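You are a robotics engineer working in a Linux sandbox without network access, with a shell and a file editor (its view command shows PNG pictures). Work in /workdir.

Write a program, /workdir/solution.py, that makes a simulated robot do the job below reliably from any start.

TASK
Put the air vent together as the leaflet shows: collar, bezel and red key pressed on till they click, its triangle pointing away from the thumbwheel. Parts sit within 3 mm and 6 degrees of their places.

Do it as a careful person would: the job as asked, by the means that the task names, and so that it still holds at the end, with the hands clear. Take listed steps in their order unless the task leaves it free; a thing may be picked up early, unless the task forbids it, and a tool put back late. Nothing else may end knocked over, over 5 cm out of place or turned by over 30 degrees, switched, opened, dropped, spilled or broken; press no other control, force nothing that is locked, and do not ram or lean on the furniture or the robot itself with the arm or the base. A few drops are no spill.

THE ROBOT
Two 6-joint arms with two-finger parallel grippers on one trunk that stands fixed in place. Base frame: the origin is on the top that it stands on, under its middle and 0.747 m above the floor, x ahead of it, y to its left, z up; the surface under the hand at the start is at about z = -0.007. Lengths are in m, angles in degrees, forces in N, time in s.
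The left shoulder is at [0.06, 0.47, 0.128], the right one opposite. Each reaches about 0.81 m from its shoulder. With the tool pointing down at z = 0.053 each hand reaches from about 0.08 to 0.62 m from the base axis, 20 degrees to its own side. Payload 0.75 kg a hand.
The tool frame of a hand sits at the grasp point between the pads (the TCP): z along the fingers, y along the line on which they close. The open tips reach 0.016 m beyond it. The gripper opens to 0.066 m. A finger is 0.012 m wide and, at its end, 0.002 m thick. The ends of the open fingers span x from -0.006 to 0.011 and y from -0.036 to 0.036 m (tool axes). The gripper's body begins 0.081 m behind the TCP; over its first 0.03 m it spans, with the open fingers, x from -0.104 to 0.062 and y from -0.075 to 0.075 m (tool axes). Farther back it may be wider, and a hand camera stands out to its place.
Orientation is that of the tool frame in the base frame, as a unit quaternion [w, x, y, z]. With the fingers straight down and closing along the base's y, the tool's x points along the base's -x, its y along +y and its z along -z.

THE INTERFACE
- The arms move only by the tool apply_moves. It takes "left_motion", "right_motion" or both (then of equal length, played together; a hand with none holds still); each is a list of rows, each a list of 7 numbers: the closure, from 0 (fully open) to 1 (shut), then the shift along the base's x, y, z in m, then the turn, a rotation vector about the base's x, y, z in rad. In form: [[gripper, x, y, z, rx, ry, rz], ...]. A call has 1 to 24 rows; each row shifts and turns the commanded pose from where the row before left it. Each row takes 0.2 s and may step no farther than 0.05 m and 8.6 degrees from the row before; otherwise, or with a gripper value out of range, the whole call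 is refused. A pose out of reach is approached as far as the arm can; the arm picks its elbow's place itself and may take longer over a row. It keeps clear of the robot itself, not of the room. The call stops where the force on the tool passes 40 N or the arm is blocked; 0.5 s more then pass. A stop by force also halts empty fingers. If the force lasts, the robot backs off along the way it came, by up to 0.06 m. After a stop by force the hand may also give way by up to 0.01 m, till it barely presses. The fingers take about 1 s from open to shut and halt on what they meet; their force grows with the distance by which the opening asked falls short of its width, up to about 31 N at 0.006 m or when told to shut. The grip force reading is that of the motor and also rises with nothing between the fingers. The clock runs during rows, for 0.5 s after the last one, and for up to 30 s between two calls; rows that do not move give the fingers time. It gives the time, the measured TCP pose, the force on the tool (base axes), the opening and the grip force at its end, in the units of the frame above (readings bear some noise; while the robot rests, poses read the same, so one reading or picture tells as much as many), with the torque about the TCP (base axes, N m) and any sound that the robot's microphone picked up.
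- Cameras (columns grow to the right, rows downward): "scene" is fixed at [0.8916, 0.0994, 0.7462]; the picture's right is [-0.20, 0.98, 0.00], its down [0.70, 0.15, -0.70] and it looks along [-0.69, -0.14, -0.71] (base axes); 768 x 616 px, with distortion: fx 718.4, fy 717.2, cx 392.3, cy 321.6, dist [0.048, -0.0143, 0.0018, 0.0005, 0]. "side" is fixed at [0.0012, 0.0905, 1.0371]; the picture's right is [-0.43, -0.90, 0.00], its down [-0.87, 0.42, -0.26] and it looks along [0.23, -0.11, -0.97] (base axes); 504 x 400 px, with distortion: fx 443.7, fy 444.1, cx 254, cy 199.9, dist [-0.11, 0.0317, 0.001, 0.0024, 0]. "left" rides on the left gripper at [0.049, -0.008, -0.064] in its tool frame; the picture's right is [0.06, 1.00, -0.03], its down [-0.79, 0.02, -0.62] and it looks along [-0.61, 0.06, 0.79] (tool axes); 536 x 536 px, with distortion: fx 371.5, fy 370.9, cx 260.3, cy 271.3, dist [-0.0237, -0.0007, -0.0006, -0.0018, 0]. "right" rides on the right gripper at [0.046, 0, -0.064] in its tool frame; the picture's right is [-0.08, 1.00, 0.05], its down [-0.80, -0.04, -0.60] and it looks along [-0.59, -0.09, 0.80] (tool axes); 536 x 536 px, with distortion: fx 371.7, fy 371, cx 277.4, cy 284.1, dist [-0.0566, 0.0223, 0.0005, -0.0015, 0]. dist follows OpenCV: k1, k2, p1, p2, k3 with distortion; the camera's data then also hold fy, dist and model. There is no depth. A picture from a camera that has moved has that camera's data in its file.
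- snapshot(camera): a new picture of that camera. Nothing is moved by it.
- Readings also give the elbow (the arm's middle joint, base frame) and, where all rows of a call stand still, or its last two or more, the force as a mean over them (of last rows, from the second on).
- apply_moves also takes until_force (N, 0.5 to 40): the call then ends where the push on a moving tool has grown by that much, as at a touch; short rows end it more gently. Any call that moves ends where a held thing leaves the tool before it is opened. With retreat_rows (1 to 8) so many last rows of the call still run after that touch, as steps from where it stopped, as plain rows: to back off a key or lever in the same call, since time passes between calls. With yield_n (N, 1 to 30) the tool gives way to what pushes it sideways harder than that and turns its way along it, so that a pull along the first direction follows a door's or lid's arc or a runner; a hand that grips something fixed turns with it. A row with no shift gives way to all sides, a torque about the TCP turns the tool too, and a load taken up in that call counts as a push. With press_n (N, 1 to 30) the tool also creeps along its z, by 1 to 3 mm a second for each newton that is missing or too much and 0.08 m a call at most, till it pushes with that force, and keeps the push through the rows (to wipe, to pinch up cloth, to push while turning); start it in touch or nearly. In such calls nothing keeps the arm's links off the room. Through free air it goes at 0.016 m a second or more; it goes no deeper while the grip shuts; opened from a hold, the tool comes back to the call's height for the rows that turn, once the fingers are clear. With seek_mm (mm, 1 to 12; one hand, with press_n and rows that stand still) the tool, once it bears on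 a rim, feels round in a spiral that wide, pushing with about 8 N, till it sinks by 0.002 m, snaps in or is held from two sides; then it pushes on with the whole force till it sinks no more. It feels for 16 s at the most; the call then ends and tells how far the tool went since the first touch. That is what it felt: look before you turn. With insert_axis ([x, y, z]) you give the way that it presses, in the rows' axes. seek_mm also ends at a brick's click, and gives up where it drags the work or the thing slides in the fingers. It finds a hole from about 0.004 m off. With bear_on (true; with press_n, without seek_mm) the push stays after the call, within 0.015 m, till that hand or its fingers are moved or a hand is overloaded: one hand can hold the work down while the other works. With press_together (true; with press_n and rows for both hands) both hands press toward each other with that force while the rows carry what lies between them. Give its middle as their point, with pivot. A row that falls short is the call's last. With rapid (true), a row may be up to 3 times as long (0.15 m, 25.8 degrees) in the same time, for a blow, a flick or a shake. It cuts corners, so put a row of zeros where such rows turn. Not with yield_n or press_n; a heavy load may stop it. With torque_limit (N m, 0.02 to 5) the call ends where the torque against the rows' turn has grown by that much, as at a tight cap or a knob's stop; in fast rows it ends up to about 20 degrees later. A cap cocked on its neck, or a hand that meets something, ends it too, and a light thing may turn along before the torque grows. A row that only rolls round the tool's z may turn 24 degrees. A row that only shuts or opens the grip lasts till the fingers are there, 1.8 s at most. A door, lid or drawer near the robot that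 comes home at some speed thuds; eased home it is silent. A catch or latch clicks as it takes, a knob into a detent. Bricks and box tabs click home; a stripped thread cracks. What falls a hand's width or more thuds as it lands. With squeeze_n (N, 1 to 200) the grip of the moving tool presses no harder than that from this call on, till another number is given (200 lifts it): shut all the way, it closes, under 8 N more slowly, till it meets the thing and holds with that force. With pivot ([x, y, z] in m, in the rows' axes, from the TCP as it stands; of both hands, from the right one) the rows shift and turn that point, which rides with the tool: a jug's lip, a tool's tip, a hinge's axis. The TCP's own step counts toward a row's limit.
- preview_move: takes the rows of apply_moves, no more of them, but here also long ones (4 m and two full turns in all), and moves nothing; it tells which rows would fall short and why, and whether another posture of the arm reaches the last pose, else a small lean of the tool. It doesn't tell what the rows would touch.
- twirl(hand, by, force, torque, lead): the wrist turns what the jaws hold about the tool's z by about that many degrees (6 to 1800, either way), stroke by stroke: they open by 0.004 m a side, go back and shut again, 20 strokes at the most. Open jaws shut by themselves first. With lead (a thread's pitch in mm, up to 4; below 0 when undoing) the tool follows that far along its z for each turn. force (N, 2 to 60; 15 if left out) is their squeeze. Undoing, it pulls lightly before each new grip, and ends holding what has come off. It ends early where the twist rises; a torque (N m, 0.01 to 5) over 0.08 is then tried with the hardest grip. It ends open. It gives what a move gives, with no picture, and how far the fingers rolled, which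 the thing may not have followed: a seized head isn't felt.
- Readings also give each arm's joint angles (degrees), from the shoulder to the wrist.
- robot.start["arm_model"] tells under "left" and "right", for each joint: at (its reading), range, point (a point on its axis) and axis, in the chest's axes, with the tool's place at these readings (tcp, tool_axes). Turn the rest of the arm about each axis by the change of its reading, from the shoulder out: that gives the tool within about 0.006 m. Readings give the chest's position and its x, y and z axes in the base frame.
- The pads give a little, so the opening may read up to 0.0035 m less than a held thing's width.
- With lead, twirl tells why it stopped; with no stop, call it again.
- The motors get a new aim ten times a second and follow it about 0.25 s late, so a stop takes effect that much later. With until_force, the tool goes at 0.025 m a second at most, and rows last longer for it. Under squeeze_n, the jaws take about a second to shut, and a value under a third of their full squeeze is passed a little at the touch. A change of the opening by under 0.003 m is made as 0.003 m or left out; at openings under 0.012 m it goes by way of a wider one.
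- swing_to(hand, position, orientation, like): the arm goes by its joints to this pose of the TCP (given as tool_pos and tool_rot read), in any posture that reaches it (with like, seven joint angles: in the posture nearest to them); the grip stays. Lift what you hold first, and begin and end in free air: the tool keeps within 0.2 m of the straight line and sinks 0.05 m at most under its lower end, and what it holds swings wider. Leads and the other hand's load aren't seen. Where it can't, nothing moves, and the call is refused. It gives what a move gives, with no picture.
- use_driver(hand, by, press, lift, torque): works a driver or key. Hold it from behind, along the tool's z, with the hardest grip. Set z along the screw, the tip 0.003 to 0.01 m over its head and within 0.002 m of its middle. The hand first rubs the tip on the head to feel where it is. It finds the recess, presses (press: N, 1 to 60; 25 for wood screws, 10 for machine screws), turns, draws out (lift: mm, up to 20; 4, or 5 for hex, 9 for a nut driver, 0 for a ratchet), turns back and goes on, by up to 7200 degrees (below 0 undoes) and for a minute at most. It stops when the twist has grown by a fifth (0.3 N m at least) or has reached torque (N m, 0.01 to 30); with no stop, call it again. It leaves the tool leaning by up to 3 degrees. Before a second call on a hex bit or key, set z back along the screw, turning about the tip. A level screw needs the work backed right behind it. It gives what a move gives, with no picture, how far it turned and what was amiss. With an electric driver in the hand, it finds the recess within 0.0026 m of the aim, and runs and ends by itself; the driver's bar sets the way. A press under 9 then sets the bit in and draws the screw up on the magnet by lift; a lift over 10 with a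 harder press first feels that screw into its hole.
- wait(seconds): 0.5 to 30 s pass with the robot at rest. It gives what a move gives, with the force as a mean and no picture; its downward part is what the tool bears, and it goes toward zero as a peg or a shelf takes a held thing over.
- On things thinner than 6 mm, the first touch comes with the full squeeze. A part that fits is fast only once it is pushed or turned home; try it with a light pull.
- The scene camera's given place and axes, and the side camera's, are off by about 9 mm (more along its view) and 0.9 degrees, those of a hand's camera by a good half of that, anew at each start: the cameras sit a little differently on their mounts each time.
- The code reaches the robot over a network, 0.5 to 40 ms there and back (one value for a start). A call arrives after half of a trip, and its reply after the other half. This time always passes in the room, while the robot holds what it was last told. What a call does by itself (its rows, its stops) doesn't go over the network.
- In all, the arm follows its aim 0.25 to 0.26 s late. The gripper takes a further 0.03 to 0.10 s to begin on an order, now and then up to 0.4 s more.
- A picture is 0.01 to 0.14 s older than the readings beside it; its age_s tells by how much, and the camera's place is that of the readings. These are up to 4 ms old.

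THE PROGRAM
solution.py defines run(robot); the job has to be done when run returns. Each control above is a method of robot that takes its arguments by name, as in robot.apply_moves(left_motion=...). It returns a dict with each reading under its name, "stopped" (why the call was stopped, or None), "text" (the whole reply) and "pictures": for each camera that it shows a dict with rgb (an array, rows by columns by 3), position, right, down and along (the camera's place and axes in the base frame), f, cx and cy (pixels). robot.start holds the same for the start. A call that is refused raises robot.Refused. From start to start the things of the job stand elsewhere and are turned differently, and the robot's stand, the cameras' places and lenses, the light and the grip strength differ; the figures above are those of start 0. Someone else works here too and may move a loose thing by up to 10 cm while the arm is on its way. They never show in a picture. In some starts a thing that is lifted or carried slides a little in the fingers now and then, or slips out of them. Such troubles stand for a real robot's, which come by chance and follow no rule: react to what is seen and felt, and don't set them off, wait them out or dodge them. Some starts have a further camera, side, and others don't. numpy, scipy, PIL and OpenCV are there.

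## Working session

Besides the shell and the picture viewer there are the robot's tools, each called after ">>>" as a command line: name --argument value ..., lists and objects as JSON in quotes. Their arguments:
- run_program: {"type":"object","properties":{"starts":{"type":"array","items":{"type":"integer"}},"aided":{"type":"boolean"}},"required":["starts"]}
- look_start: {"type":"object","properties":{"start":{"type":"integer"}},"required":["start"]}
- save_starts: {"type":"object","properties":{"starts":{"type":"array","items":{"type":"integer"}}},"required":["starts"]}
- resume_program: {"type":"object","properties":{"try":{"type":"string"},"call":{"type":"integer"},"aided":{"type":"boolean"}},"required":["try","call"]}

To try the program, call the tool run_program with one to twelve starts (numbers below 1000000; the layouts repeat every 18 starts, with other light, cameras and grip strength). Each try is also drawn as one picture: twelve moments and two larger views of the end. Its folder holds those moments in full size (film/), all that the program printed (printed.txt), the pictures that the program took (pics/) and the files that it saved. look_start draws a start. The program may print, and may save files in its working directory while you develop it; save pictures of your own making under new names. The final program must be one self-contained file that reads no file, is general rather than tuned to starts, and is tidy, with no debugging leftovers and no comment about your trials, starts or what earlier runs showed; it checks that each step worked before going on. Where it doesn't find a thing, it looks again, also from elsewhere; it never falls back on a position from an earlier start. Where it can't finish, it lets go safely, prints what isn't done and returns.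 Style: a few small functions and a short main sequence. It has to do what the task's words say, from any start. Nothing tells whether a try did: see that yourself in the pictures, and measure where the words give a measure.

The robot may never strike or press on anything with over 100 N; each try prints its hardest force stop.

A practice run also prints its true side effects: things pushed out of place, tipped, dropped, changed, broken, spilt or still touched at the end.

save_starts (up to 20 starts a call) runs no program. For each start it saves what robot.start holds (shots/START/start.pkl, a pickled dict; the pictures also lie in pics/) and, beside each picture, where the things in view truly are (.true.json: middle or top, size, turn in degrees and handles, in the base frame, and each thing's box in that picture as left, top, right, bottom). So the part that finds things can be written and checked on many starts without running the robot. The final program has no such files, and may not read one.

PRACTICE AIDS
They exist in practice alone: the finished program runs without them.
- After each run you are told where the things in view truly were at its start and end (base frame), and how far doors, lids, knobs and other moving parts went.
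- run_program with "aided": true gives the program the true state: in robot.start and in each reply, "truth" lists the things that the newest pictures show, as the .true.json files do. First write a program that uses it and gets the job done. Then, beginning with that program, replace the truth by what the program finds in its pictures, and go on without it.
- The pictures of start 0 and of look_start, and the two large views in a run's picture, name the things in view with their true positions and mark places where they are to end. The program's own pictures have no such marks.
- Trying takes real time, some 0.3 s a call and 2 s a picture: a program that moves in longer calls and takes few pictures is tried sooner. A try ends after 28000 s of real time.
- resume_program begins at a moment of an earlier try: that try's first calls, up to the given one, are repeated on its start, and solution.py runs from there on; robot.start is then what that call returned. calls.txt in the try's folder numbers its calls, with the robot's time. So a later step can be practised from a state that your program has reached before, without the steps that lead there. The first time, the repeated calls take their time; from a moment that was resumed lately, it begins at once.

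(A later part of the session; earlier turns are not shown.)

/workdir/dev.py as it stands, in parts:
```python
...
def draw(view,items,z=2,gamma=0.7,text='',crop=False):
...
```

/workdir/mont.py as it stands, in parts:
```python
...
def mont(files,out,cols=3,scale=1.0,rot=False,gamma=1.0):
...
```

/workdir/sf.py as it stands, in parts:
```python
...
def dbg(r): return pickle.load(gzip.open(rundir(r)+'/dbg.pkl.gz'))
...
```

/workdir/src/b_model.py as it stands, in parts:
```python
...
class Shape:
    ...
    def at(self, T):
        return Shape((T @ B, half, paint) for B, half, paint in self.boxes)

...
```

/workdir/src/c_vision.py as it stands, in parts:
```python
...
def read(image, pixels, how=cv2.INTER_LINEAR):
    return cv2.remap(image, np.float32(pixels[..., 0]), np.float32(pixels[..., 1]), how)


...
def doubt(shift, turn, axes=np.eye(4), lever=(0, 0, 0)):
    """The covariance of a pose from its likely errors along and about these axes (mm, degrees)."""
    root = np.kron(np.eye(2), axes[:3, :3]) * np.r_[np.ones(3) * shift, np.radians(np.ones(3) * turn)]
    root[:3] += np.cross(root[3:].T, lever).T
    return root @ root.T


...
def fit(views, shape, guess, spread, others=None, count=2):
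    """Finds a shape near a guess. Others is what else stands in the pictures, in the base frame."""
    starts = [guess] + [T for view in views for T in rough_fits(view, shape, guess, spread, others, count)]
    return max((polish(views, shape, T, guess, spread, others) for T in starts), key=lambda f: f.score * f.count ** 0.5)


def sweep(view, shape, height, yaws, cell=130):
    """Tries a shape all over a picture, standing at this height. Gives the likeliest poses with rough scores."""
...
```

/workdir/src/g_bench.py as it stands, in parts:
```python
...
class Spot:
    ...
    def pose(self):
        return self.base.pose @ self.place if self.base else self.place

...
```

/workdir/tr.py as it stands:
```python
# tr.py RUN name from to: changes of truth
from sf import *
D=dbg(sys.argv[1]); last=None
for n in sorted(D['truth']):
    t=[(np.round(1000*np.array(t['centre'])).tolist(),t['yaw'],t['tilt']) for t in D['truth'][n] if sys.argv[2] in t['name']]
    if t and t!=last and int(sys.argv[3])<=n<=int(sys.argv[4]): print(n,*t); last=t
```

>>> run_program --starts '[348,349,350,351,352,353]' --aided true

```text
start 348: the program ran to its end; ended at 1282 s after 1063 calls; force stops 0; side effects: none; picture: runs/032_start348/film.png
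truly, at the start (base frame, m): short vane middle [0.315, 0.244, 0.011], turned 178.0 degrees; short vane middle [0.313, 0.212, 0.011], turned 178.0 degrees; short vane middle [0.312, 0.181, 0.011], turned 178.0 degrees; short vane middle [0.311, 0.149, 0.011], turned 178.0 degrees; short vane middle [0.31, 0.117, 0.011], turned 178.0 degrees; long slat middle [0.278, -0.373, 0.011], turned -95.0 degrees; tabbed slat middle [0.189, -0.365, 0.014], turned 85.0 degrees; long slat middle [0.248, -0.37, 0.011], turned 85.0 degrees; long slat middle [0.219, -0.368, 0.011], turned -95.0 degrees; thumbwheel middle [0.444, -0.048, 0.007], turned -70.0 degrees; vent collar middle [0.456, 0.175, 0.008], turned -78.0 degrees; vent bezel middle [0.404, -0.296, 0.0], turned -106.0 degrees; hazard key middle [0.082, 0.121, -0.003], turned -32.0 degrees; vent housing middle [0.3, -0.069, 0.016], turned -92.0 degrees; vane stand middle [0.312, 0.181, 0.004], turned -2.0 degrees; wheel stand middle [0.419, -0.11, 0.004], turned -104.0 degrees
truly, at the end (base frame, m): short vane middle [0.299, -0.103, 0.027], turned -2.0 degrees; short vane middle [0.3, -0.078, 0.027], turned -3.0 degrees; short vane middle [0.301, -0.052, 0.027], turned -2.0 degrees; short vane middle [0.302, -0.027, 0.027], turned -2.0 degrees; short vane middle [0.303, -0.001, 0.027], turned -2.0 degrees; long slat middle [0.278, -0.372, 0.011], turned -95.0 degrees; tabbed slat middle [0.229, -0.259, 0.007], turned 16.0 degrees; long slat middle [0.248, -0.37, 0.011], turned 85.0 degrees; long slat middle [0.219, -0.367, 0.011], turned -95.0 degrees; thumbwheel middle [0.444, -0.048, 0.007], turned -70.0 degrees; vent collar middle [0.299, -0.069, 0.047], turned -92.0 degrees; vent bezel middle [0.404,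 -0.296, 0.0], turned -106.0 degrees; hazard key middle [0.082, 0.121, -0.003], turned -32.0 degrees; slat stand middle [0.233, -0.368, 0.004], turned -95.0 degrees; vane stand middle [0.312, 0.182, 0.004], turned -2.0 degrees; vent housing middle [0.299, -0.069, 0.016], turned -92.0 degrees
vane 55 L:2.0 p1.4 i0.7 R:0.0 p1.1 i0.6
vane 154 L:2.0 p1.1 i0.6 R:0.0 p2.8 i0.7
vane 253 L:1.9 p5.0 p0.7 i0.5
vane 331 L:0.4 p2.3 i0.5
vane 382 L:0.0 p2.2 i0.5
the collar is not in the hand; looking again
collar 438 L:1.4 DROP@457[448. 182.  67.] !464 found@502[418. 175.   6.] up1.0 ([0.424, 0.166, 0.023], -68.0, 9) L:1.8 p1.6 i0.4 F8 snap
the tabbed slat is not in the hand; looking again
the fingers did not close on the tabbed slat; looking again
the fingers did not close on the tabbed slat; looking again
the fingers did not close on the tabbed slat; looking again
the fingers did not close on the tabbed slat; looking again
the tabbed slat is not where it was; looking again
the fingers did not close on the tabbed slat; looking again
the fingers did not close on the tabbed slat; looking again
tabbed slat 581 R:1.6 DROP@605[ 223. -257.  133.] !612 found@683[ 227. -254.   -6.] up-0.1 ([0.228, -0.256, -0.006], 16.0, 83) R:3.3 !700 found@781[ 189. -364.   14.] up1.0 ([0.219, -0.367, 0.011], -95.0, 0) R:1.8 !800 found@827[ 189. -362.   14.] up1.0 ([0.219, -0.367, 0.011], -95.0, 0) R:2.1 !848 found@875[ 189. -364.   14.] up1.0 ([0.219, -0.367, 0.011], -95.0, 0) R:2.5 !892 found@920[ 189. -364.   14.] up1.0 ([0.219, -0.367, 0.011], -95.0, 0) R:2.5 !928 found@955[ 189. -364.   14.] up1.0 ([0.219, -0.367, 0.011], -95.0, 0) R:2.6 !976 found@1004[ 188. -364.   14.] up1.0 ([0.219, -0.367, 0.011], -95.0, 0) R:2.6 !1026 found@1053[ 189. -364.   14.] up1.0 ([0.219, -0.367, 0.011], -95.0, 0)
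Stopped: the tabbed slat would not go in. Not done: tabbed slat, slat, slat, slat, thumbwheel, bezel, key.
1063 1483 s 402 MB

start 349: the program ran to its end; ended at 1206 s after 1066 calls; force stops 0; side effects: none; picture: runs/032_start349/film.png
truly, at the start (base frame, m): short vane middle [0.252, -0.205, 0.015], turned -167.0 degrees; short vane middle [0.259, -0.235, 0.015], turned -167.0 degrees; short vane middle [0.266, -0.266, 0.015], turned -167.0 degrees; short vane middle [0.273, -0.297, 0.015], turned -167.0 degrees; short vane middle [0.281, -0.327, 0.015], turned -167.0 degrees; long slat middle [0.08, 0.291, 0.015], turned 152.0 degrees; tabbed slat middle [0.052, 0.239, 0.018], turned 152.0 degrees; long slat middle [0.038, 0.213, 0.015], turned 152.0 degrees; long slat middle [0.066, 0.265, 0.015], turned 152.0 degrees; thumbwheel middle [0.153, 0.07, 0.01], turned -124.0 degrees; vent collar middle [0.339, 0.235, 0.011], turned -66.0 degrees; vent bezel middle [0.552, -0.217, 0.003], turned 4.0 degrees; hazard key middle [0.091, 0.025, 0.0], turned -72.0 degrees; wheel stand middle [0.417, 0.033, 0.007], turned -55.0 degrees; vent housing middle [0.241, 0.033, 0.019], turned -79.0 degrees; vane stand middle [0.266, -0.266, 0.007], turned 13.0 degrees
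truly, at the end (base frame, m): short vane middle [0.248, -0.002, 0.031], turned -169.0 degrees; short vane middle [0.243, 0.024, 0.031], turned -169.0 degrees; short vane middle [0.238, 0.049, 0.031], turned 11.0 degrees; short vane middle [0.233, 0.074, 0.031], turned 11.0 degrees; short vane middle [0.229, 0.1, 0.031], turned 11.0 degrees; long slat middle [0.081, 0.292, 0.015], turned 151.0 degrees; tabbed slat middle [0.23, 0.046, 0.064], turned -79.0 degrees; long slat middle [0.038, 0.214, 0.015], turned 151.0 degrees; long slat middle [0.157, 0.047, -0.004], turned 101.0 degrees; thumbwheel middle [0.038, 0.147, 0.01], turned -124.0 degrees; vent collar middle [0.242, 0.033, 0.05], turned -79.0 degrees; vent bezel middle [0.552, -0.217, 0.003], turned 4.0 degrees; hazard key middle [0.091, 0.025, 0.0], turned -72.0 degrees; vane stand middle [0.266, -0.267, 0.007], turned 13.0 degrees; slat stand middle [0.06, 0.253, 0.007], turned -29.0 degrees; detailing brush middle [0.452, 0.567, 0.004], turned -86.0 degrees
vane 55 R:4.4 p0.5 i0.8
vane 110 R:1.8 p0.7 i0.6
vane 160 R:0.4 p1.1 i0.7
vane 208 R:0.0 p3.2 i0.5
vane 258 R:0.0 p1.2 i0.8
collar 303 L:0.0 p2.8 i0.7 F7 snap
the fingers did not close on the tabbed slat; looking again
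tabbed slat 378 L:1.2 !394 found@421[ 49. 238.  19.] up1.0 ([0.052, 0.239, 0.018], 152.0, 0) L:0.0 p1.1 i0.5
the slat is not in the hand; looking again
the slat does not sit right; looking again
the fingers did not close on the slat; looking again
the fingers did not close on the slat; looking again
the fingers did not close on the slat; looking again
the fingers did not close on the slat; looking again
the fingers did not close on the slat; looking again
the fingers did not close on the slat; looking again
slat 473 L:0.7 DROP@490[209.  44. 144.] !497 found@515[201.  42.  68.] up1.0 ([0.21, 0.041, 0.068], 98.0, 41) R:1.6 p6.6 p6.2 p7.9 p14.5 p36.6 i3.5 found@806[ 63. 266.  19.] up1.0 ([0.081, 0.292, 0.015], 151.0, 0) L:0.9 !819 found@847[ 62. 265.  19.] up1.0 ([0.081, 0.292, 0.015], 151.0, 0) L:1.2 !859 found@886[ 63. 265.  20.] up1.0 ([0.081, 0.292, 0.015], 151.0, 0) L:1.4 !901 found@929[ 63. 265.  18.] up1.0 ([0.081, 0.292, 0.015], 151.0, 0) L:1.9 !940 found@967[ 63. 265.  18.] up1.0 ([0.081, 0.292, 0.015], 151.0, 0) L:2.1 !985 found@1013[ 63. 265.  18.] up1.0 ([0.081, 0.292, 0.015], 151.0, 0) L:2.1 !1029 found@1056[ 63. 266.  20.] up1.0 ([0.081, 0.292, 0.015], 151.0, 0)
Stopped: the slat would not go in. Not done: slat, slat, slat, thumbwheel, bezel, key.
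1066 1497 s 405 MB

start 350: the program ran to its end; ended at 1393 s after 1164 calls; force stops 0; side effects: none; picture: runs/032_start350/film.png
truly, at the start (base frame, m): short vane middle [0.218, 0.329, 0.014], turned -159.0 degrees; short vane middle [0.23, 0.298, 0.014], turned -159.0 degrees; short vane middle [0.242, 0.267, 0.014], turned 22.0 degrees; short vane middle [0.254, 0.237, 0.014], turned -159.0 degrees; short vane middle [0.266, 0.206, 0.014], turned -159.0 degrees; long slat middle [0.193, -0.274, 0.014], turned 90.0 degrees; tabbed slat middle [0.162, -0.274, 0.017], turned 90.0 degrees; long slat middle [0.255, -0.274, 0.014], turned 90.0 degrees; long slat middle [0.224, -0.274, 0.014], turned 90.0 degrees; thumbwheel middle [0.137, -0.149, 0.009], turned 84.0 degrees; vent collar middle [0.375, 0.276, 0.01], turned -85.0 degrees; vent bezel middle [0.422, -0.418, 0.001], turned 160.0 degrees; hazard key middle [0.39, 0.037, -0.002], turned -12.0 degrees; vent housing middle [0.25, -0.019, 0.019], turned -83.0 degrees; wheel stand middle [0.42, -0.053, 0.006], turned -103.0 degrees; vane stand middle [0.242, 0.267, 0.006], turned 21.0 degrees
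truly, at the end (base frame, m): short vane middle [0.242, 0.052, 0.03], turned -173.0 degrees; short vane middle [0.246, 0.025, 0.03], turned -173.0 degrees; short vane middle [0.249, -0.001, 0.03], turned 7.0 degrees; short vane middle [0.252, -0.028, 0.03], turned -173.0 degrees; short vane middle [0.255, -0.055, 0.03], turned -173.0 degrees; long slat middle [0.258, -0.001, 0.063], turned -83.0 degrees; tabbed slat middle [0.239, -0.003, 0.066], turned 97.0 degrees; long slat middle [0.276, 0.001, 0.063], turned 97.0 degrees; long slat middle [0.221, -0.005, 0.063], turned 97.0 degrees; thumbwheel middle [0.245, -0.096, 0.066], turned 98.0 degrees; vent collar middle [0.25, -0.019, 0.051], turned -83.0 degrees; vent bezel middle [0.25, -0.019, 0.074], turned -83.0 degrees; hazard key middle [0.282, -0.091, 0.086], turned -83.0 degrees; slat stand middle [0.207, -0.274, 0.006], turned -90.0 degrees; vane stand middle [0.241, 0.269, 0.006], turned 21.0 degrees; vent housing middle [0.25, -0.019, 0.019], turned -83.0 degrees
vane 89 L:1.3 p1.5 i0.7
vane 141 L:0.0 p1.3 i0.6
vane 187 L:0.0 p1.3 i0.7
vane 232 L:0.0 p0.9 i0.7
vane 276 L:0.6 p0.8 i0.9
the collar is not in the hand; looking again
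collar 322 L:0.8 DROP@345[377. 275. 109.] !352 found@422[338. 273.   6.] up0.9 ([0.342, 0.272, 0.024], -81.0, 19) L:0.8 p1.3 i0.6 F10 snap
tabbed slat 509 R:0.5 p1.6 i0.9
slat 566 R:0.3 p3.1 i0.7
slat 625 R:0.7 p0.8 i0.5
slat 680 R:0.3 p14.9 p0.8 i0.9
the thumbwheel is not in the hand; looking again
the thumbwheel does not sit right; looking again
the fingers did not close on the thumbwheel; looking again
the fingers did not close on the thumbwheel; looking again
thumbwheel 761 R:0.0 DROP@778[ 137. -148.   48.] !785 found@823[ 137. -150.    9.] up1.0 ([0.137, -0.149, 0.009], 81.0, 0) R:0.0 p0.9 i4.3 found@885[242. -90.  70.] up1.0 ([0.247, -0.097, 0.066], 97.0, 0) R:0.6 !896 found@912[243. -90.  69.] up1.0 ([0.246, -0.095, 0.066], 97.0, 0) R:0.6 !924 found@943[245. -93.  67.] up1.0 ([0.247, -0.095, 0.066], 97.0, 0) R:0.8 p0.7 i0.6
bezel 991 R:0.9 p1.9 i1.6 F12 snap
key 1081 R:3.1 p1.8 i0.9 F8 snap
1164 1703 s 317 MB

start 351: the program ran to its end; ended at 1111 s after 933 calls; force stops 0; side effects: none; picture: runs/032_start351/film.png
truly, at the start (base frame, m): short vane middle [0.076, 0.285, 0.017], turned -171.0 degrees; short vane middle [0.081, 0.253, 0.017], turned -171.0 degrees; short vane middle [0.085, 0.222, 0.017], turned -171.0 degrees; short vane middle [0.09, 0.19, 0.017], turned -171.0 degrees; short vane middle [0.095, 0.158, 0.017], turned -171.0 degrees; long slat middle [0.078, -0.262, 0.017], turned 100.0 degrees; tabbed slat middle [0.107, -0.257, 0.02], turned 100.0 degrees; long slat middle [0.167, -0.246, 0.017], turned 100.0 degrees; long slat middle [0.137, -0.251, 0.017], turned 100.0 degrees; thumbwheel middle [0.324, 0.013, 0.012], turned 154.0 degrees; vent collar middle [0.232, 0.225, 0.013], turned -78.0 degrees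; vent bezel middle [0.346, -0.27, 0.005], turned -97.0 degrees; hazard key middle [0.318, 0.129, 0.002], turned 151.0 degrees; vent housing middle [0.195, -0.024, 0.022], turned -82.0 degrees; wheel stand middle [0.391, -0.09, 0.011], turned -113.0 degrees; leaflet middle [0.521, 0.025, 0.128], turned -82.0 degrees
truly, at the end (base frame, m): short vane middle [0.191, 0.02, 0.033], turned 8.0 degrees; long slat middle [0.078, -0.262, 0.017], turned 100.0 degrees; tabbed slat middle [0.185, -0.006, 0.068], turned 98.0 degrees; long slat middle [0.167, -0.245, 0.017], turned 100.0 degrees; long slat middle [0.172, -0.022, 0.064], turned 98.0 degrees; thumbwheel middle [0.324, 0.013, 0.012], turned 154.0 degrees; vent collar middle [0.196, -0.023, 0.053], turned -82.0 degrees; vent bezel middle [0.346, -0.27, 0.005], turned -97.0 degrees; hazard key middle [0.318, 0.129, 0.002], turned 151.0 degrees; slat stand middle [0.122, -0.253, 0.009], turned -80.0 degrees; detailing brush middle [0.453, 0.428, 0.007], turned -58.0 degrees; vane stand middle [0.085, 0.222, 0.009], turned 9.0 degrees; cleaner bottle middle [0.586, -0.502, 0.091], turned -37.0 degrees; vent housing middle [0.196, -0.023, 0.022], turned -82.0 degrees; wheel stand middle [0.391, -0.09, 0.011], turned -113.0 degrees
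vane 54 L:1.7 p1.1 i0.8
vane 105 L:0.6 p0.9 i0.6
vane 155 L:0.0 p1.7 i0.4
vane 205 L:0.0 p1.3 i0.7
vane 257 L:0.0 p1.0 i0.4
the collar is not in the hand; looking again
collar 313 L:0.2 DROP@333[232. 222.  72.] !340 found@377[216. 225.  -5.] up1.0 ([0.216, 0.225, 0.013], -85.0, 0) L:0.7 p1.8 i0.5 F13 snap
tabbed slat 467 R:0.1 p1.4 i0.7
the slat is not in the hand; looking again
the fingers did not close on the slat; looking again
the fingers did not close on the slat; looking again
the fingers did not close on the slat; looking again
the fingers did not close on the slat; looking again
the fingers did not close on the slat; looking again
the fingers did not close on the slat; looking again
the fingers did not close on the slat; looking again
slat 528 R:0.4 DROP@548[164. -48. 166.] !555 found@573[170. -11.  73.] up1.0 ([0.17, -0.02, 0.065], 98.0, 54) L:0.4 !587 found@603[170. -11.  71.] up1.0 ([0.17, -0.02, 0.065], 98.0, 54) L:1.3 !622 found@639[175. -15.  65.] up1.0 ([0.17, -0.02, 0.065], 98.0, 54) R:3.8 !656 found@673[182. -16.  64.] up0.9 ([0.184, -0.009, 0.067], 98.0, 8) L:7.7 !695 found@713[182. -17.  64.] up0.9 ([0.185, -0.009, 0.067], 98.0, 8) L:4.8 !749 found@766[180. -18.  63.] up1.0 ([0.171, -0.021, 0.065], 98.0, 55) R:8.7 !791 found@880[ 135. -250.   21.] up1.0 ([0.167, -0.245, 0.017], 100.0, 0) R:1.4 !894 found@922[ 135. -250.   21.] up1.0 ([0.167, -0.245, 0.017], 100.0, 0)
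Stopped: the slat would not go in. Not done: slat, slat, slat, thumbwheel, bezel, key.
933 1436 s 407 MB

start 352: the program ran to its end; ended at 953 s after 785 calls; force stops 0; side effects: none; picture: runs/032_start352/film.png
truly, at the start (base frame, m): short vane middle [0.105, 0.297, 0.011], turned -159.0 degrees; short vane middle [0.115, 0.27, 0.011], turned -159.0 degrees; short vane middle [0.126, 0.242, 0.011], turned -159.0 degrees; short vane middle [0.136, 0.214, 0.011], turned -159.0 degrees; short vane middle [0.147, 0.187, 0.011], turned -159.0 degrees; long slat middle [0.273, -0.257, 0.011], turned 92.0 degrees; tabbed slat middle [0.328, -0.255, 0.013], turned 92.0 degrees; long slat middle [0.245, -0.258, 0.011], turned 92.0 degrees; long slat middle [0.3, -0.256, 0.011], turned 92.0 degrees; thumbwheel middle [0.309, 0.013, 0.007], turned -13.0 degrees; vent collar middle [0.392, 0.314, 0.007], turned -122.0 degrees; vent bezel middle [0.484, -0.363, 0.0], turned 166.0 degrees; hazard key middle [0.284, 0.111, -0.003], turned -64.0 degrees; wheel stand middle [0.351, -0.053, 0.004], turned -62.0 degrees; leaflet middle [0.522, -0.051, 0.123], turned -88.0 degrees; vent housing middle [0.22, -0.046, 0.015], turned -87.0 degrees
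truly, at the end (base frame, m): short vane middle [0.216, 0.017, 0.026], turned -177.0 degrees; short vane middle [0.218, -0.007, 0.025], turned 3.0 degrees; short vane middle [0.219, -0.031, 0.025], turned -177.0 degrees; short vane middle [0.22, -0.055, 0.025], turned -176.0 degrees; short vane middle [0.222, -0.079, 0.025], turned -177.0 degrees; long slat middle [0.273, -0.256, 0.011], turned 92.0 degrees; tabbed slat middle [0.229, -0.03, 0.053], turned 116.0 degrees; long slat middle [0.245, -0.257, 0.011], turned 92.0 degrees; long slat middle [0.3, -0.255, 0.011], turned 92.0 degrees; thumbwheel middle [0.309, 0.013, 0.007], turned -13.0 degrees; vent collar middle [0.219, -0.047, 0.044], turned -87.0 degrees; vent bezel middle [0.484, -0.363, 0.0], turned 166.0 degrees; hazard key middle [0.284, 0.111, -0.003], turned -64.0 degrees; slat stand middle [0.286, -0.256, 0.004], turned -88.0 degrees; vane stand middle [0.126, 0.244, 0.004], turned 22.0 degrees; vent housing middle [0.219, -0.047, 0.015], turned -87.0 degrees
vane 55 L:1.9 p1.5 i0.7
vane 110 L:0.4 p0.8 i0.9
vane 156 L:0.0 p1.3 i0.7
vane 198 L:1.2 p1.7 i0.7
vane 247 L:1.4 p3.5 i0.5
collar 300 L:0.8 p2.8 i0.3 F12 snap
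the tabbed slat is not in the hand; looking again
the fingers did not close on the tabbed slat; looking again
the fingers did not close on the tabbed slat; looking again
the fingers did not close on the tabbed slat; looking again
the fingers did not close on the tabbed slat; looking again
the fingers did not close on the tabbed slat; looking again
the fingers did not close on the tabbed slat; looking again
the fingers did not close on the tabbed slat; looking again
tabbed slat 380 R:0.0 DROP@403[243. -60. 141.] !410 found@499[ 327. -256.   17.] up1.0 ([0.3, -0.255, 0.011], 92.0, 0) R:0.8 !510 found@537[ 327. -256.   16.] up1.0 ([0.3, -0.255, 0.011], 92.0, 0) R:0.9 !553 found@581[ 327. -256.   17.] up1.0 ([0.3, -0.255, 0.011], 92.0, 0) R:1.0 !593 found@620[ 327. -255.   17.] up1.0 ([0.3, -0.255, 0.011], 92.0, 0) R:1.3 !633 found@660[ 327. -256.   16.] up1.0 ([0.3, -0.255, 0.011], 92.0, 0) R:1.4 !671 found@698[ 327. -256.   17.] up1.0 ([0.3, -0.255, 0.011], 92.0, 0) R:1.8 !710 found@737[ 327. -256.   16.] up1.0 ([0.3, -0.255, 0.011], 92.0, 0) R:1.8 !748 found@775[ 327. -256.   16.] up1.0 ([0.3, -0.255, 0.011], 92.0, 0)
Stopped: the tabbed slat would not go in. Not done: tabbed slat, slat, slat, slat, thumbwheel, bezel, key.
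785 1152 s 393 MB

start 353: the program ran to its end; ended at 850 s after 709 calls; force stops 0; side effects: none; picture: runs/032_start353/film.png
truly, at the start (base frame, m): short vane middle [0.097, 0.238, 0.017], turned 177.0 degrees; short vane middle [0.095, 0.203, 0.017], turned 177.0 degrees; short vane middle [0.093, 0.169, 0.017], turned 177.0 degrees; short vane middle [0.092, 0.135, 0.017], turned 177.0 degrees; short vane middle [0.09, 0.1, 0.017], turned 177.0 degrees; long slat middle [0.251, -0.233, 0.017], turned 84.0 degrees; tabbed slat middle [0.187, -0.226, 0.02], turned 84.0 degrees; long slat middle [0.155, -0.223, 0.017], turned 84.0 degrees; long slat middle [0.219, -0.23, 0.017], turned 84.0 degrees; thumbwheel middle [0.391, 0.019, 0.012], turned -15.0 degrees; vent collar middle [0.351, 0.382, 0.013], turned -150.0 degrees; vent bezel middle [0.427, -0.25, 0.004], turned -99.0 degrees; hazard key middle [0.386, 0.188, 0.0], turned -146.0 degrees; vent housing middle [0.265, -0.006, 0.021], turned -79.0 degrees; wheel stand middle [0.444, -0.043, 0.009], turned -49.0 degrees; leaflet middle [0.587, 0.055, 0.126], turned -79.0 degrees
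truly, at the end (base frame, m): short vane middle [0.267, -0.016, 0.034], turned -169.0 degrees; long slat middle [0.271, 0.013, 0.067], turned 101.0 degrees; tabbed slat middle [0.252, 0.009, 0.07], turned 101.0 degrees; long slat middle [0.29, 0.016, 0.067], turned -79.0 degrees; long slat middle [0.233, 0.005, 0.067], turned 101.0 degrees; thumbwheel middle [0.328, 0.09, 0.012], turned -141.0 degrees; vent collar middle [0.265, -0.006, 0.055], turned -79.0 degrees; vent bezel middle [0.427, -0.25, 0.004], turned -99.0 degrees; hazard key middle [0.386, 0.188, 0.0], turned -146.0 degrees; slat stand middle [0.203, -0.228, 0.009], turned -96.0 degrees; vane stand middle [0.093, 0.171, 0.009], turned -4.0 degrees; detailing brush middle [0.509, 0.513, 0.005], turned -27.0 degrees; vent housing middle [0.265, -0.006, 0.021], turned -79.0 degrees
vane 55 L:1.3 p1.5 i0.8
vane 106 L:0.0 p0.8 i0.8
vane 155 L:0.0 p1.2 i1.0
vane 204 L:0.0 p1.6 i0.9
vane 250 L:0.0 p1.5 i0.7
collar 295 L:0.7 p1.3 i0.4 F6 snap
tabbed slat 377 R:0.8 p1.2 i1.0
slat 432 R:0.3 p1.9 i1.3
slat 486 R:0.4 p1.2 i0.7
slat 541 R:0.9 p1.2 i1.2
the thumbwheel is not in the hand; looking again
thumbwheel 599 R:1.0 DROP@619[379.  15. 131.] !626
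Stopped: the thumbwheel was not found. Not done: thumbwheel, bezel, key.
709 1284 s 336 MB
```

```bash
cd /workdir && grep -h -B1 -A1 -E "left the tool|not in the hand" runs/022_start327/printed.txt | cut -c1-250; grep -l -E "left the tool|not in the hand" runs/00*/printed.txt; ls runs | wc -l; cat > t_slide.py <<'E'
# changes of the true in-hand pose over calls in free air
from sf import *
for d in sorted(glob.glob('runs/0[23]*/dbg.pkl.gz')+glob.glob('runs/01[4-9]*/dbg.pkl.gz')):
    r=d.split('/')[1]
    if r[:3] in('020','021','032'): continue
    D=dbg(r); last=None; out=[]
    for n,_,k,o in D['moves']:
        s='left' if 'left_motion' in k else 'right'; rows=k[s+'_motion']
        if rows[0][0]<1 or o[s+'_gripper_width']<.0008 or n not in D['truth']: last=None; continue
        R=Rotation.from_quat(np.roll(o[s+'_tool_rot'],-1)).as_matrix(); p=np.array(o[s+'_tool_pos'])+R[:,2]*.016
        T=[t for t in D['truth'][n] if 'stand' not in t['name'] and 'housing' not in t['name']]
        if not T: continue
        t=min(T,key=lambda t:norm(t['centre']-p)); rel=1000*R.T@(t['centre']-p)
        if last and last[0]==t['name'] and len(rows)>3 and norm(rel)<60 and (norm(rel-last[1])>5 or abs(t['tilt']-last[2])>8) and len(rows)<24: out.append('%d %s %s %g>%g'%(n,t['name'].split()[-1],(rel-last[1]).round(),last[2],t['tilt']))
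        if len(rows)<24: last=(t['name'],rel,t['tilt'])
    if out: print(r[:3],r[9:],' | '.join(out)[:230])
E
python3 t_slide.py
```

```text
thumbwheel 586 R:0.0 p2.3 i1.7
the right arm did not get there (stopped in row 1 (right hand): the held thing left the tool; the commanded pose is now the measured one); looking again
bezel 634 R:0.9 !650 R:1.0 p1.5 i0.8 F14 snap
103
016 139 70 vane [1. 6. 0.] 1>0 | 118 vane [-5.  4. -1.] 1>0 | 165 vane [-6.  4. -1.] 1>0 | 259 vane [ 7. -2.  0.] 0>0 | 411 slat [ 3. -1.  5.] 1>8 | 465 slat [11.  1.  3.] 0>8 | 691 thumbwheel [ 6. -6. -1.] 1>1 | 745 bezel [ 5.  1. -0.] 0
016 29 75 vane [ 7.  4. -1.] 0>1 | 548 slat [-4.  4.  1.] 1>8 | 632 thumbwheel [-1. -0.  0.] 14>5 | 828 key [-3. -3.  0.] 0>17
016 30 632 thumbwheel [ 4.  3. -1.] 0>0 | 668 thumbwheel [0. 7. 4.] 12>14 | 925 key [ 6. -4. -1.] 0>1 | 965 key [-2. -6. -2.] 0>17
016 37 70 vane [12. -2.  1.] 0>0 | 126 vane [-12.   1.   1.] 0>1 | 224 vane [-12.   2.   0.] 0>1 | 277 vane [-12.   1.  -0.] 0>0 | 397 slat [-10.   1.   3.] 0>8 | 478 slat [-8. -0.  2.] 0>8 | 530 slat [-9. -1.  2.] 1>8 | 583 slat [-4. -6
016 40 70 vane [ 4. -1. -4.] 0>0 | 120 vane [ 5. -1. -4.] 0>0 | 190 vane [0. 6. 3.] 0>1 | 234 vane [1. 5. 2.] 1>0 | 319 collar [-3. -4.  6.] 0>6 | 502 slat [ 2. -2.  4.] 0>9 | 648 bezel [-3. -2.  7.] 1>8 | 767 key [ 1. -7.  3.] 0>17
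016 79 403 slat [ 2. 10.  3.] 1>7 | 503 slat [ 6. -3. -1.] 1>8 | 551 slat [ 5. -2. -1.] 0>8 | 782 key [1. 0. 2.] 1>17
017 300 607 thumbwheel [ 5.  3. -1.] 0>1 | 645 thumbwheel [1. 7. 0.] 11>11 | 809 slat [-0.  4.  9.] 0>0
017 301 69 vane [ 1.  5. -2.] 1>1 | 121 vane [-5.  3. -1.] 1>0 | 170 vane [-7.  4. -1.] 1>0 | 260 vane [ 7. -3. -0.] 0>0 | 387 collar [-1. -1. -1.] 1>10 | 621 slat [-1. -1.  1.] 0>10 | 736 thumbwheel [3. 6. 7.] 1>1 | 869 key [-6.  4. -3.]
017 302 531 slat [10. -6. -2.] 0>7 | 585 thumbwheel [  5. -14.   1.] 0>0 | 632 bezel [-6.  6. -0.] 0>7 | 724 key [-8. -5. -1.] 0>17
017 303 507 slat [ 1. -0.  1.] 2>11 | 634 slat [-5. -9. -4.] 0>9 | 694 slat [3. 4. 2.] 0>8 | 885 key [-0.  5. -2.] 0>16 | 962 key [-1.  3. -2.] 0>17 | 991 key [-1. -2.  0.] 1>18 | 1022 key [-1.  2. -3.] 0>15 | 1046 key [-2.  3. -2.] 1>15
017 304 213 vane [ 4. -7.  1.] 0>1 | 906 key [ 0. -0. -2.] 0>17
017 305 105 vane [-6.  0.  2.] 0>0 | 201 vane [-6.  0.  0.] 1>1 | 290 vane [-6. -1.  1.] 0>0 | 427 vane [-6. -0.  0.] 0>0 | 629 slat [-3.  4.  2.] 0>5 | 939 key [-1. -1. -1.] 0>17
017 306 308 collar [-1. -1.  7.] 0>7 | 437 slat [-2.  2.  2.] 0>12
017 307 102 vane [12. -3.  0.] 1>1 | 147 vane [-11.   2.   2.] 0>1 | 242 vane [-13.   1.   1.] 0>1 | 295 vane [-13.   1.   1.] 0>1 | 424 slat [-9.  1.  3.] 1>8 | 475 slat [-8. -1.  2.] 0>8 | 582 slat [-7. -0.  2.] 0>8 | 771 key [-2. -4.  
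017 308 70 vane [ 3. -4.  3.] 0>0 | 206 vane [ 3. -4.  0.] 0>0 | 692 bezel [-3.  4. -2.] 0>8
017 309 206 vane [0. 6. 1.] 0>0 | 248 vane [-2.  6.  1.] 0>0 | 292 collar [-4. -6.  5.] 0>6 | 422 slat [10. -7.  2.] 1>8 | 475 slat [-11.   7.   4.] 0>9 | 528 slat [1. 4. 3.] 1>8 | 581 thumbwheel [-6. -8.  1.] 11>12 | 653 thumbwheel [ 7. 
017 310 71 vane [ 5. -0. -4.] 1>1 | 143 vane [ 5. -2. -4.] 1>1 | 213 vane [-0.  6.  6.] 0>1 | 257 vane [0. 4. 3.] 0>1 | 343 collar [-2. -4.  5.] 0>7 | 550 slat [ 1. -1.  2.] 0>9 | 634 slat [ 1. -2.  6.] 1>4
017 311 200 vane [ -4. -11.  -0.] 0>0 | 248 vane [-2. -9. -5.] 1>1 | 685 thumbwheel [ -5. -12.  -0.] 0>1 | 849 key [-2. -2.  2.] 0>17
018 300 620 thumbwheel [ 5.  4. -2.] 0>1 | 663 thumbwheel [1. 8. 1.] 79>79 | 800 key [ 5. -4. -1.] 0>0 | 849 key [-1. -5. -2.] 0>17
018 303 211 vane [-5. -2. -0.] 1>1 | 322 vane [-0. 18. -9.] 0>0 | 450 slat [2. 7. 1.] 1>8 | 504 slat [ 4.  7. -1.] 1>8 | 606 slat [ -4. -10.  -3.] 0>8 | 822 key [-1.  5. -3.] 0>17
018 310 174 vane [ 5. -1. -3.] 1>1 | 219 vane [1. 6. 3.] 0>1 | 354 collar [-2. -4.  4.] 0>6 | 665 thumbwheel [ 2. -5. -1.] 126>126 | 714 bezel [-4. -2.  7.] 1>7 | 827 key [ 1. -7.  4.] 0>17
018 312 73 vane [-11.  10.   0.] 0>0 | 160 vane [-12.   9.  -1.] 0>0 | 337 vane [-12.   9.  -1.] 0>0 | 381 collar [ 5.  7. -3.] 0>7
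018 313 387 slat [ 3. 10.  4.] 0>7 | 486 slat [ 5. -2. -2.] 0>8 | 543 slat [2. 9. 1.] 0>8 | 940 key [0. 0. 1.] 0>17
018 314 167 vane [ 4. -3.  2.] 0>0 | 265 vane [ 4. -3.  1.] 1>0 | 750 key [-0.  1. -0.] 1>17
019 315 264 vane [-6. -2.  1.] 0>0 | 396 slat [-2.  0.  6.] 1>8
019 316 124 vane [4. 0. 3.] 1>0 | 174 vane [4. 1. 3.] 1>0 | 462 slat [-2.  3. -4.] 0>8 | 592 slat [ 2. -0.  1.] 2>20 | 653 slat [ 3. -1.  1.] 2>18 | 890 bezel [-2.  1. -5.] 1>8 | 987 key [-10.  25.  -1.] 0>1 | 1025 key [4. 4. 4.] 1>17
019 317 865 key [-2. -3.  1.] 0>17
019 318 74 vane [ 5.  2. -2.] 1>1 | 124 vane [ 6.  2. -2.] 1>1 | 172 vane [6. 3. 2.] 1>0 | 219 vane [ 7.  2. -1.] 0>0 | 268 vane [ 5.  2. -1.] 0>1 | 653 thumbwheel [ 5.  3. -1.] 11>11 | 695 thumbwheel [ 1.  7. -1.] 11>11 | 874 key [ 6. -4
019 319 69 vane [ 0.  6. -2.] 0>0 | 116 vane [-5.  2. -2.] 0>1 | 161 vane [-7.  4.  0.] 0>1 | 258 vane [ 8. -3. -0.] 0>0 | 378 slat [ 2. -2.  2.] 0>9 | 489 slat [10.  1.  3.] 0>9 | 598 thumbwheel [-4. -6.  6.] 0>1 | 725 key [-5.  4. -3.] 
019 320 71 vane [  5. -12.   2.] 1>0 | 120 vane [  5. -12.   1.] 0>0 | 169 vane [  5. -13.   4.] 0>0 | 214 vane [  4. -12.   1.] 0>0 | 264 vane [  5. -12.  -0.] 1>0 | 614 thumbwheel [  5. -13.   0.] 0>0 | 663 bezel [-5.  4.  3.] 0>8 | 745
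022 325 67 vane [12. -2.  1.] 1>1 | 133 vane [-12.   1.   3.] 0>0 | 232 vane [-13.   1.   4.] 0>0 | 277 vane [-12.   1.   1.] 0>0 | 1078 vane [  1. -52.  -4.] 38>38 | 1111 vane [ 19. -44.  -3.] 39>39 | 1142 vane [ -6.  23. -10.] 38>38
022 327 118 vane [ 8.  7. -1.] 0>1 | 168 vane [ 8.  7. -0.] 1>0 | 312 collar [-4. -6.  5.] 0>7 | 388 slat [-3. -4.  2.] 0>8 | 443 slat [-2. -4.  2.] 0>8 | 495 slat [-10.   7.   4.] 0>8 | 547 slat [-11.   8.   3.] 0>9 | 786 key [-5. -2.  1
022 328 170 vane [1. 5. 6.] 1>1 | 306 collar [-2. -4.  5.] 0>6 | 497 slat [ 1. -2.  3.] 0>9 | 643 bezel [-4. -1.  6.] 1>7 | 724 key [ 1. -6.  6.] 1>17
022 330 253 vane [ 11. -11.   0.] 0>1 | 310 vane [ 11. -10.   0.] 0>0 | 405 collar [ 5.  7. -4.] 0>6 | 614 slat [-7. -3. 13.] 1>20
022 331 470 slat [ 2. 10. -0.] 1>7 | 570 slat [ 4. -2. -1.] 1>8 | 625 slat [3. 8. 2.] 0>8 | 940 key [1. 0. 1.] 0>17
025 325 448 slat [ 9. -0.  3.] 1>8 | 509 slat [-8. -2.  2.] 0>8 | 562 slat [-8. -1.  2.] 0>8 | 622 slat [-4. -7.  4.] 0>10 | 812 key [-2. -5.  3.] 0>16
025 329 73 vane [ -5. -11.  -1.] 0>0 | 121 vane [ 5. 11.  0.] 1>1 | 242 vane [ 5. 11. -1.] 15>0 | 311 vane [ 5. 10. -0.] 30>0 | 590 slat [-1. -2.  5.] 1>1 | 1135 key [-10.  -2.   7.] 0>1
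025 330 77 vane [-0. -2.  2.] 30>0 | 125 vane [-1. -1.  1.] 30>0 | 324 collar [ 5.  7. -3.] 0>6 | 412 slat [-1. -3. -1.] 0>9 | 862 key [-1.  1. -4.] 0>17
025 332 470 slat [-2. -7. -2.] 1>7 | 644 slat [ 1.  6. -3.] 0>7 | 700 thumbwheel [ 6. -2.  0.] 1>1 | 867 key [ 0.  0. -1.] 0>17
025 333 240 vane [-5. -1.  0.] 0>0 | 288 vane [ 2. -0.  0.] 15>0 | 607 slat [-12.   6.   3.] 0>9 | 667 thumbwheel [-6. -2. -0.] 0>0 | 913 key [-6. -2. -0.] 0>16
025 341 234 vane [-2.  0.  2.] 30>0 | 280 vane [-3. -1.  5.] 30>0 | 327 vane [ 7.  0. -0.] 0>1 | 384 vane [-6.  0.  0.] 0>0 | 433 collar [3. 3. 3.] 0>7 | 723 thumbwheel [ 4. -4. -2.] 1>1 | 864 thumbwheel [-5. -3.  3.] 11>7 | 1001 key [-0.
027 334 77 vane [  9. -25.   5.] 15>1 | 131 vane [ 12. -24.   4.] 1>0 | 178 vane [ 12. -24.   4.] 0>0 | 234 vane [ 12. -24.   2.] 0>0 | 279 vane [ 12. -24.   2.] 1>0 | 328 collar [-14.  -3.   1.] 0>7 | 659 bezel [-1.  1. -5.] 2>9 | 853 ke
027 342 447 slat [-0. -1.  2.] 0>11 | 558 slat [-3.  2.  1.] 6>15 | 613 thumbwheel [ 9. -2.  0.] 1>1 | 665 bezel [-5.  3.  1.] 1>7
027 344 606 slat [-5.  4. -1.] 0>7 | 661 thumbwheel [7. 5. 0.] 0>1 | 792 key [-2.  4. -1.] 0>17
027 345 216 vane [ 8.  8. -2.] 1>0 | 266 vane [ 7.  8. -2.] 1>0 | 428 slat [10. -7.  1.] 0>7 | 488 slat [11. -6.  3.] 0>7 | 545 slat [-12.   8.   4.] 1>8 | 601 slat [-10.   6.   4.] 0>8 | 662 thumbwheel [-7. -8.  1.] 11>12 | 821 key [-4. 
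027 395 107 vane [-6.  1.  1.] 0>1 | 202 vane [-2.  0.  1.] 30>0 | 249 vane [ 3. -1.  1.] 31>0 | 322 vane [ 6. -0.  0.] 0>1 | 374 vane [-6.  0.  1.] 0>0 | 769 thumbwheel [ 4. -4. -2.] 1>1
031 335 74 vane [8. 2. 0.] 0>0 | 124 vane [ 9.  2. -0.] 1>0 | 180 vane [ 9.  3. -1.] 0>1 | 229 vane [ 9.  2. -0.] 0>1 | 282 vane [ 8.  3. -1.] 0>0 | 354 collar [ 1. -5.  3.] 0>7 | 633 slat [-4.  3.  1.] 0>8 | 1313 key [-2.  2. -0.] 0>16
031 336 346 collar [ 1. -6. -0.] 0>7 | 590 slat [ 6.  2. -0.] 0>8 | 810 thumbwheel [ 5.  3. -1.] 11>11 | 1472 key [ 5. -4. -2.] 1>0 | 1554 key [-1. -6. -2.] 0>17
031 337 105 vane [ 1.  6. -2.] 1>0 | 161 vane [ 0.  5. -1.] 1>0 | 214 vane [ 0.  6. -1.] 1>1 | 370 collar [-4. -3. -2.] 0>7 | 521 slat [11.  1.  2.] 0>8 | 757 thumbwheel [ 6. -6. -0.] 0>1 | 814 bezel [ 5. -0.  6.] 1>6 | 896 key [-4.  5. -
031 338 394 slat [12. -7.  0.] 0>8 | 456 slat [12. -8. -2.] 1>8 | 512 slat [11. -8. -2.] 1>8 | 567 slat [12. -7. -2.] 0>8 | 759 key [-9. -4. -2.] 0>18
031 339 79 vane [ 3. -6.  1.] 16>0 | 271 vane [-0. 18. -4.] 0>1 | 317 collar [-0. -4.  5.] 0>6 | 404 slat [2. 7. 3.] 1>8 | 487 slat [ 1. -0.  2.] 1>14 | 542 slat [-5. -9.  1.] 0>13 | 897 key [-1.  5. -3.] 0>16
031 340 798 key [ 1.  0. -2.] 0>17
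031 343 336 collar [2. 3. 5.] 0>6 | 421 slat [9. 1. 3.] 1>8 | 478 slat [-8. -2.  4.] 0>12 | 563 slat [-7. -1.  1.] 0>8 | 623 slat [-5. -6.  4.] 1>8 | 678 thumbwheel [ 3.  6. -3.] 1>0 | 838 key [-2. -4.  2.] 0>17
```

```bash
cd /workdir && python3 hl.py 022_start327 642 655 | cut -c1-170; python3 tr.py 022_start327 bezel 640 660; python3 - <<'E'
from sf import *
D=dbg('022_start327')
for m in D['moves']:
    if 646<=m[0]<=651: print(m[0],m[3]['time_s'],m[3]['right_grip_force'],m[3]['right_gripper_width'])
E
```

```text
642 r 329.9  14.2  21.3 |   0.2   0.2  -0.1  -0.2   0.0   0.1 | F 4 -9 -1 w19.7  
643 r 323.5  14.0  21.1 |  -0.4  -0.4  -0.3   0.1   0.1   0.1 | F -1 5 -3 w19.7  
644 r 323.9  13.0  15.4 |   0.3  -1.1  -0.1   0.0   0.1  -0.0 | F -0 1 5 w19.7  
645 r 324.1  12.6   9.1 |   0.3  -1.7  -0.7  -0.6  -0.3   0.0 | F 2 -6 2 w19.7  
646 r 323.8  15.3   4.9 |  -0.1   1.0   0.7   0.3  -0.3   0.0 | F -0 3 5 w19.7  
647 r 322.6  14.3   4.7 |  -1.3  -0.1  -0.1  -0.0   0.1   0.0 | F -1 3 -4 w19.7  
648 r 324.3  14.5   4.7 |   0.4   0.2  -0.1   0.0  -0.2   0.0 | F -1 3 -5 w19.7  
649 r 324.7  13.9   4.7 | rows 2 | F -0 -1 0 w4.3  
650 r 324.3  14.8  11.4 | rows 1 | F -2 3 0 w0.0  stopped in row 1 (right hand): the held thing left the tool;
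651 l -361.6  54.4 263.7 | rows 1 | F -3 -6 -4 w66.0  
652 l -361.6  54.6 263.6 | rows 2 | F -4 -7 -4 w66.0  
653 l -361.7  58.8 268.5 |  -0.1   4.2  -0.1   0.2  -0.2  -0.0 | F -3 -6 -7 w66.0  
654 l -362.2  58.0 273.4 |  -0.6   3.4  -0.2   0.4  -0.0  -0.1 | F -1 -0 -5 w66.0  
655 l -362.8  57.5 278.6 |  -1.1   2.9   0.0   0.4  -0.0  -0.1 | F -4 -6 -7 w66.0  
640 ([372.0, -251.0, 4.0], -76.0, 0)
649 ([369.0, -252.0, 4.0], -76.0, 0)
650 ([368.0, -252.0, 4.0], -76.0, 0)
646 710.1 0.0 0.0197
647 710.8 0.0 0.0197
648 711.5 0.0 0.0197
649 712.8 32.9 0.0043
650 714.1 26.3 0.0
651 714.8 25.8 0.0
```

```bash
cd /workdir && python3 tr.py 032_start353 thumb 615 720 | tail -4; python3 t_loc.py 032_start353 thumbwheel 627 709 1
```

```text
618 ([392.0, 20.0, 30.0], -14.0, 0)
619 ([379.0, 17.0, 130.0], -20.0, 1)
620 ([337.0, 69.0, 12.0], 179.0, 83)
621 ([328.0, 90.0, 12.0], -141.0, 28)
True 112/y82/l0/p83
[851.02 176.47  23.56] [27.13  6.99 -0.06] 67.80147242546082
[(641, 0.0, 0), (642, np.float64(0.81), 108), (643, 0.0, 0), (644, 0.0, 0), (645, np.float64(0.81), 108), (646, 0.0, 0), (649, 0.0, 0), (651, 0.0, 0), (653, 0.0, 0), (655, 0.0, 0), (657, 0.0, 0), (659, 0.0, 0), (661, 0.0, 0), (663, 0.0, 0), (665, 0.0, 0), (667, 0.0, 0), (669, 0.0, 0), (671, 0.0, 0), (673, 0.0, 0), (675, 0.0, 0), (677, np.float64(0.17), 91), (679, 0.0, 0), (682, 0.0, 0), (684, 0.0, 0), (686, 0.0, 0), (688, 0.0, 0), (690, 0.0, 0), (692, 0.0, 0), (694, 0.0, 0), (696, 0.0, 0), (698, 0.0, 0), (699, 0.0, 0)]
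[([0.328, 0.09, 0.012], -141.0, 28)]
```

```bash
cd /workdir && cat > /tmp/c.py <<'E'
import sys; sys.path.insert(0,'/workdir'); s_=open('t_loc.py').read(); sys.argv=['x','032_start353','thumbwheel','627','709','1']; exec(s_[:s_.index('try:')])
T=pose((327,91,b.table+17*b.scale),-141); ims=[]
for v in V:
    f=fit([v],t.shape,T,doubt(3,2)); 
    if f.count>20: print(v.n,round(f.score,2),f.count,f.pose[:3,3],[(round(s,2),P[:2,3].round().tolist()) for s,_,P in sweep(v,t.shape.at(pose((0,0,17*b.scale))),b.table,range(0,360,9))[:2]]); ims.append(draw(v,[(t.shape,f.pose)],z=3,crop=True))
mont(ims,'v/f.png',5); print(b.table,b.scale,[(x.kind,x.pose[:3,3].round().tolist()) for x in b.things if not x.base])
E
python3 /tmp/c.py
```

```text
641 0.38 109.75 [325.77  81.79  12.45] [(0.68, [1065.0, -706.0]), (0.66, [855.0, -680.0])]
642 0.49 101.75 [317.85  94.34   7.35] [(0.75, [750.0, 641.0]), (0.74, [750.0, 641.0])]
643 0.33 152.75 [323.24  86.9   12.25] [(0.54, [475.0, -292.0]), (0.53, [478.0, -294.0])]
644 0.35 110.75 [325.45  81.73  12.75] [(0.69, [1065.0, -706.0]), (0.65, [855.0, -680.0])]
645 0.52 104.75 [318.31  93.7    6.91] [(0.74, [750.0, 641.0]), (0.74, [767.0, 662.0])]
646 0.35 152.75 [323.21  86.87  12.24] [(0.54, [475.0, -292.0]), (0.53, [475.0, -288.0])]
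651 0.42 161.75 [325.95  90.48  12.09] [(0.63, [247.0, -11.0]), (0.63, [313.0, -9.0])]
653 0.48 169.75 [325.06  94.25   9.95] [(0.62, [301.0, -46.0]), (0.6, [322.0, -40.0])]
659 0.37 136.75 [326.63  89.03  10.41] [(0.61, [249.0, 129.0]), (0.58, [273.0, 131.0])]
661 0.42 139.75 [331.94  90.77  14.08] [(0.62, [611.0, -120.0]), (0.62, [299.0, 14.0])]
673 0.51 149.25 [327.73  87.05  13.22] [(0.59, [605.0, -91.0]), (0.56, [290.0, -57.0])]
675 0.53 79.5 [329.42  90.68  13.03] [(0.62, [625.0, 163.0]), (0.62, [623.0, 164.0])]
677 0.53 31.75 [329.82  94.22  10.21] [(0.6, [769.0, -47.0]), (0.6, [769.0, -47.0])]
690 0.47 140.75 [332.54  90.31  14.84] [(0.63, [313.0, -24.0]), (0.61, [313.0, -24.0])]
698 0.33 152.75 [323.25  87.02  12.19] [(0.62, [609.0, -104.0]), (0.6, [606.0, -102.0])]
699 0.52 174.75 [326.89  91.91  13.64] [(0.64, [238.0, 22.0]), (0.63, [240.0, 23.0])]
-5.46973204055946 1.0714463415576658 [('housing', [264.0, -8.0, 3.0]), ('leaflet', [493.0, 32.0, -6.0]), ('vane stand', [93.0, 168.0, -5.0]), ('slat stand', [202.0, -230.0, -5.0]), ('bezel', [424.0, -253.0, -5.0]), ('key', [386.0, 185.0, -6.0])]
```

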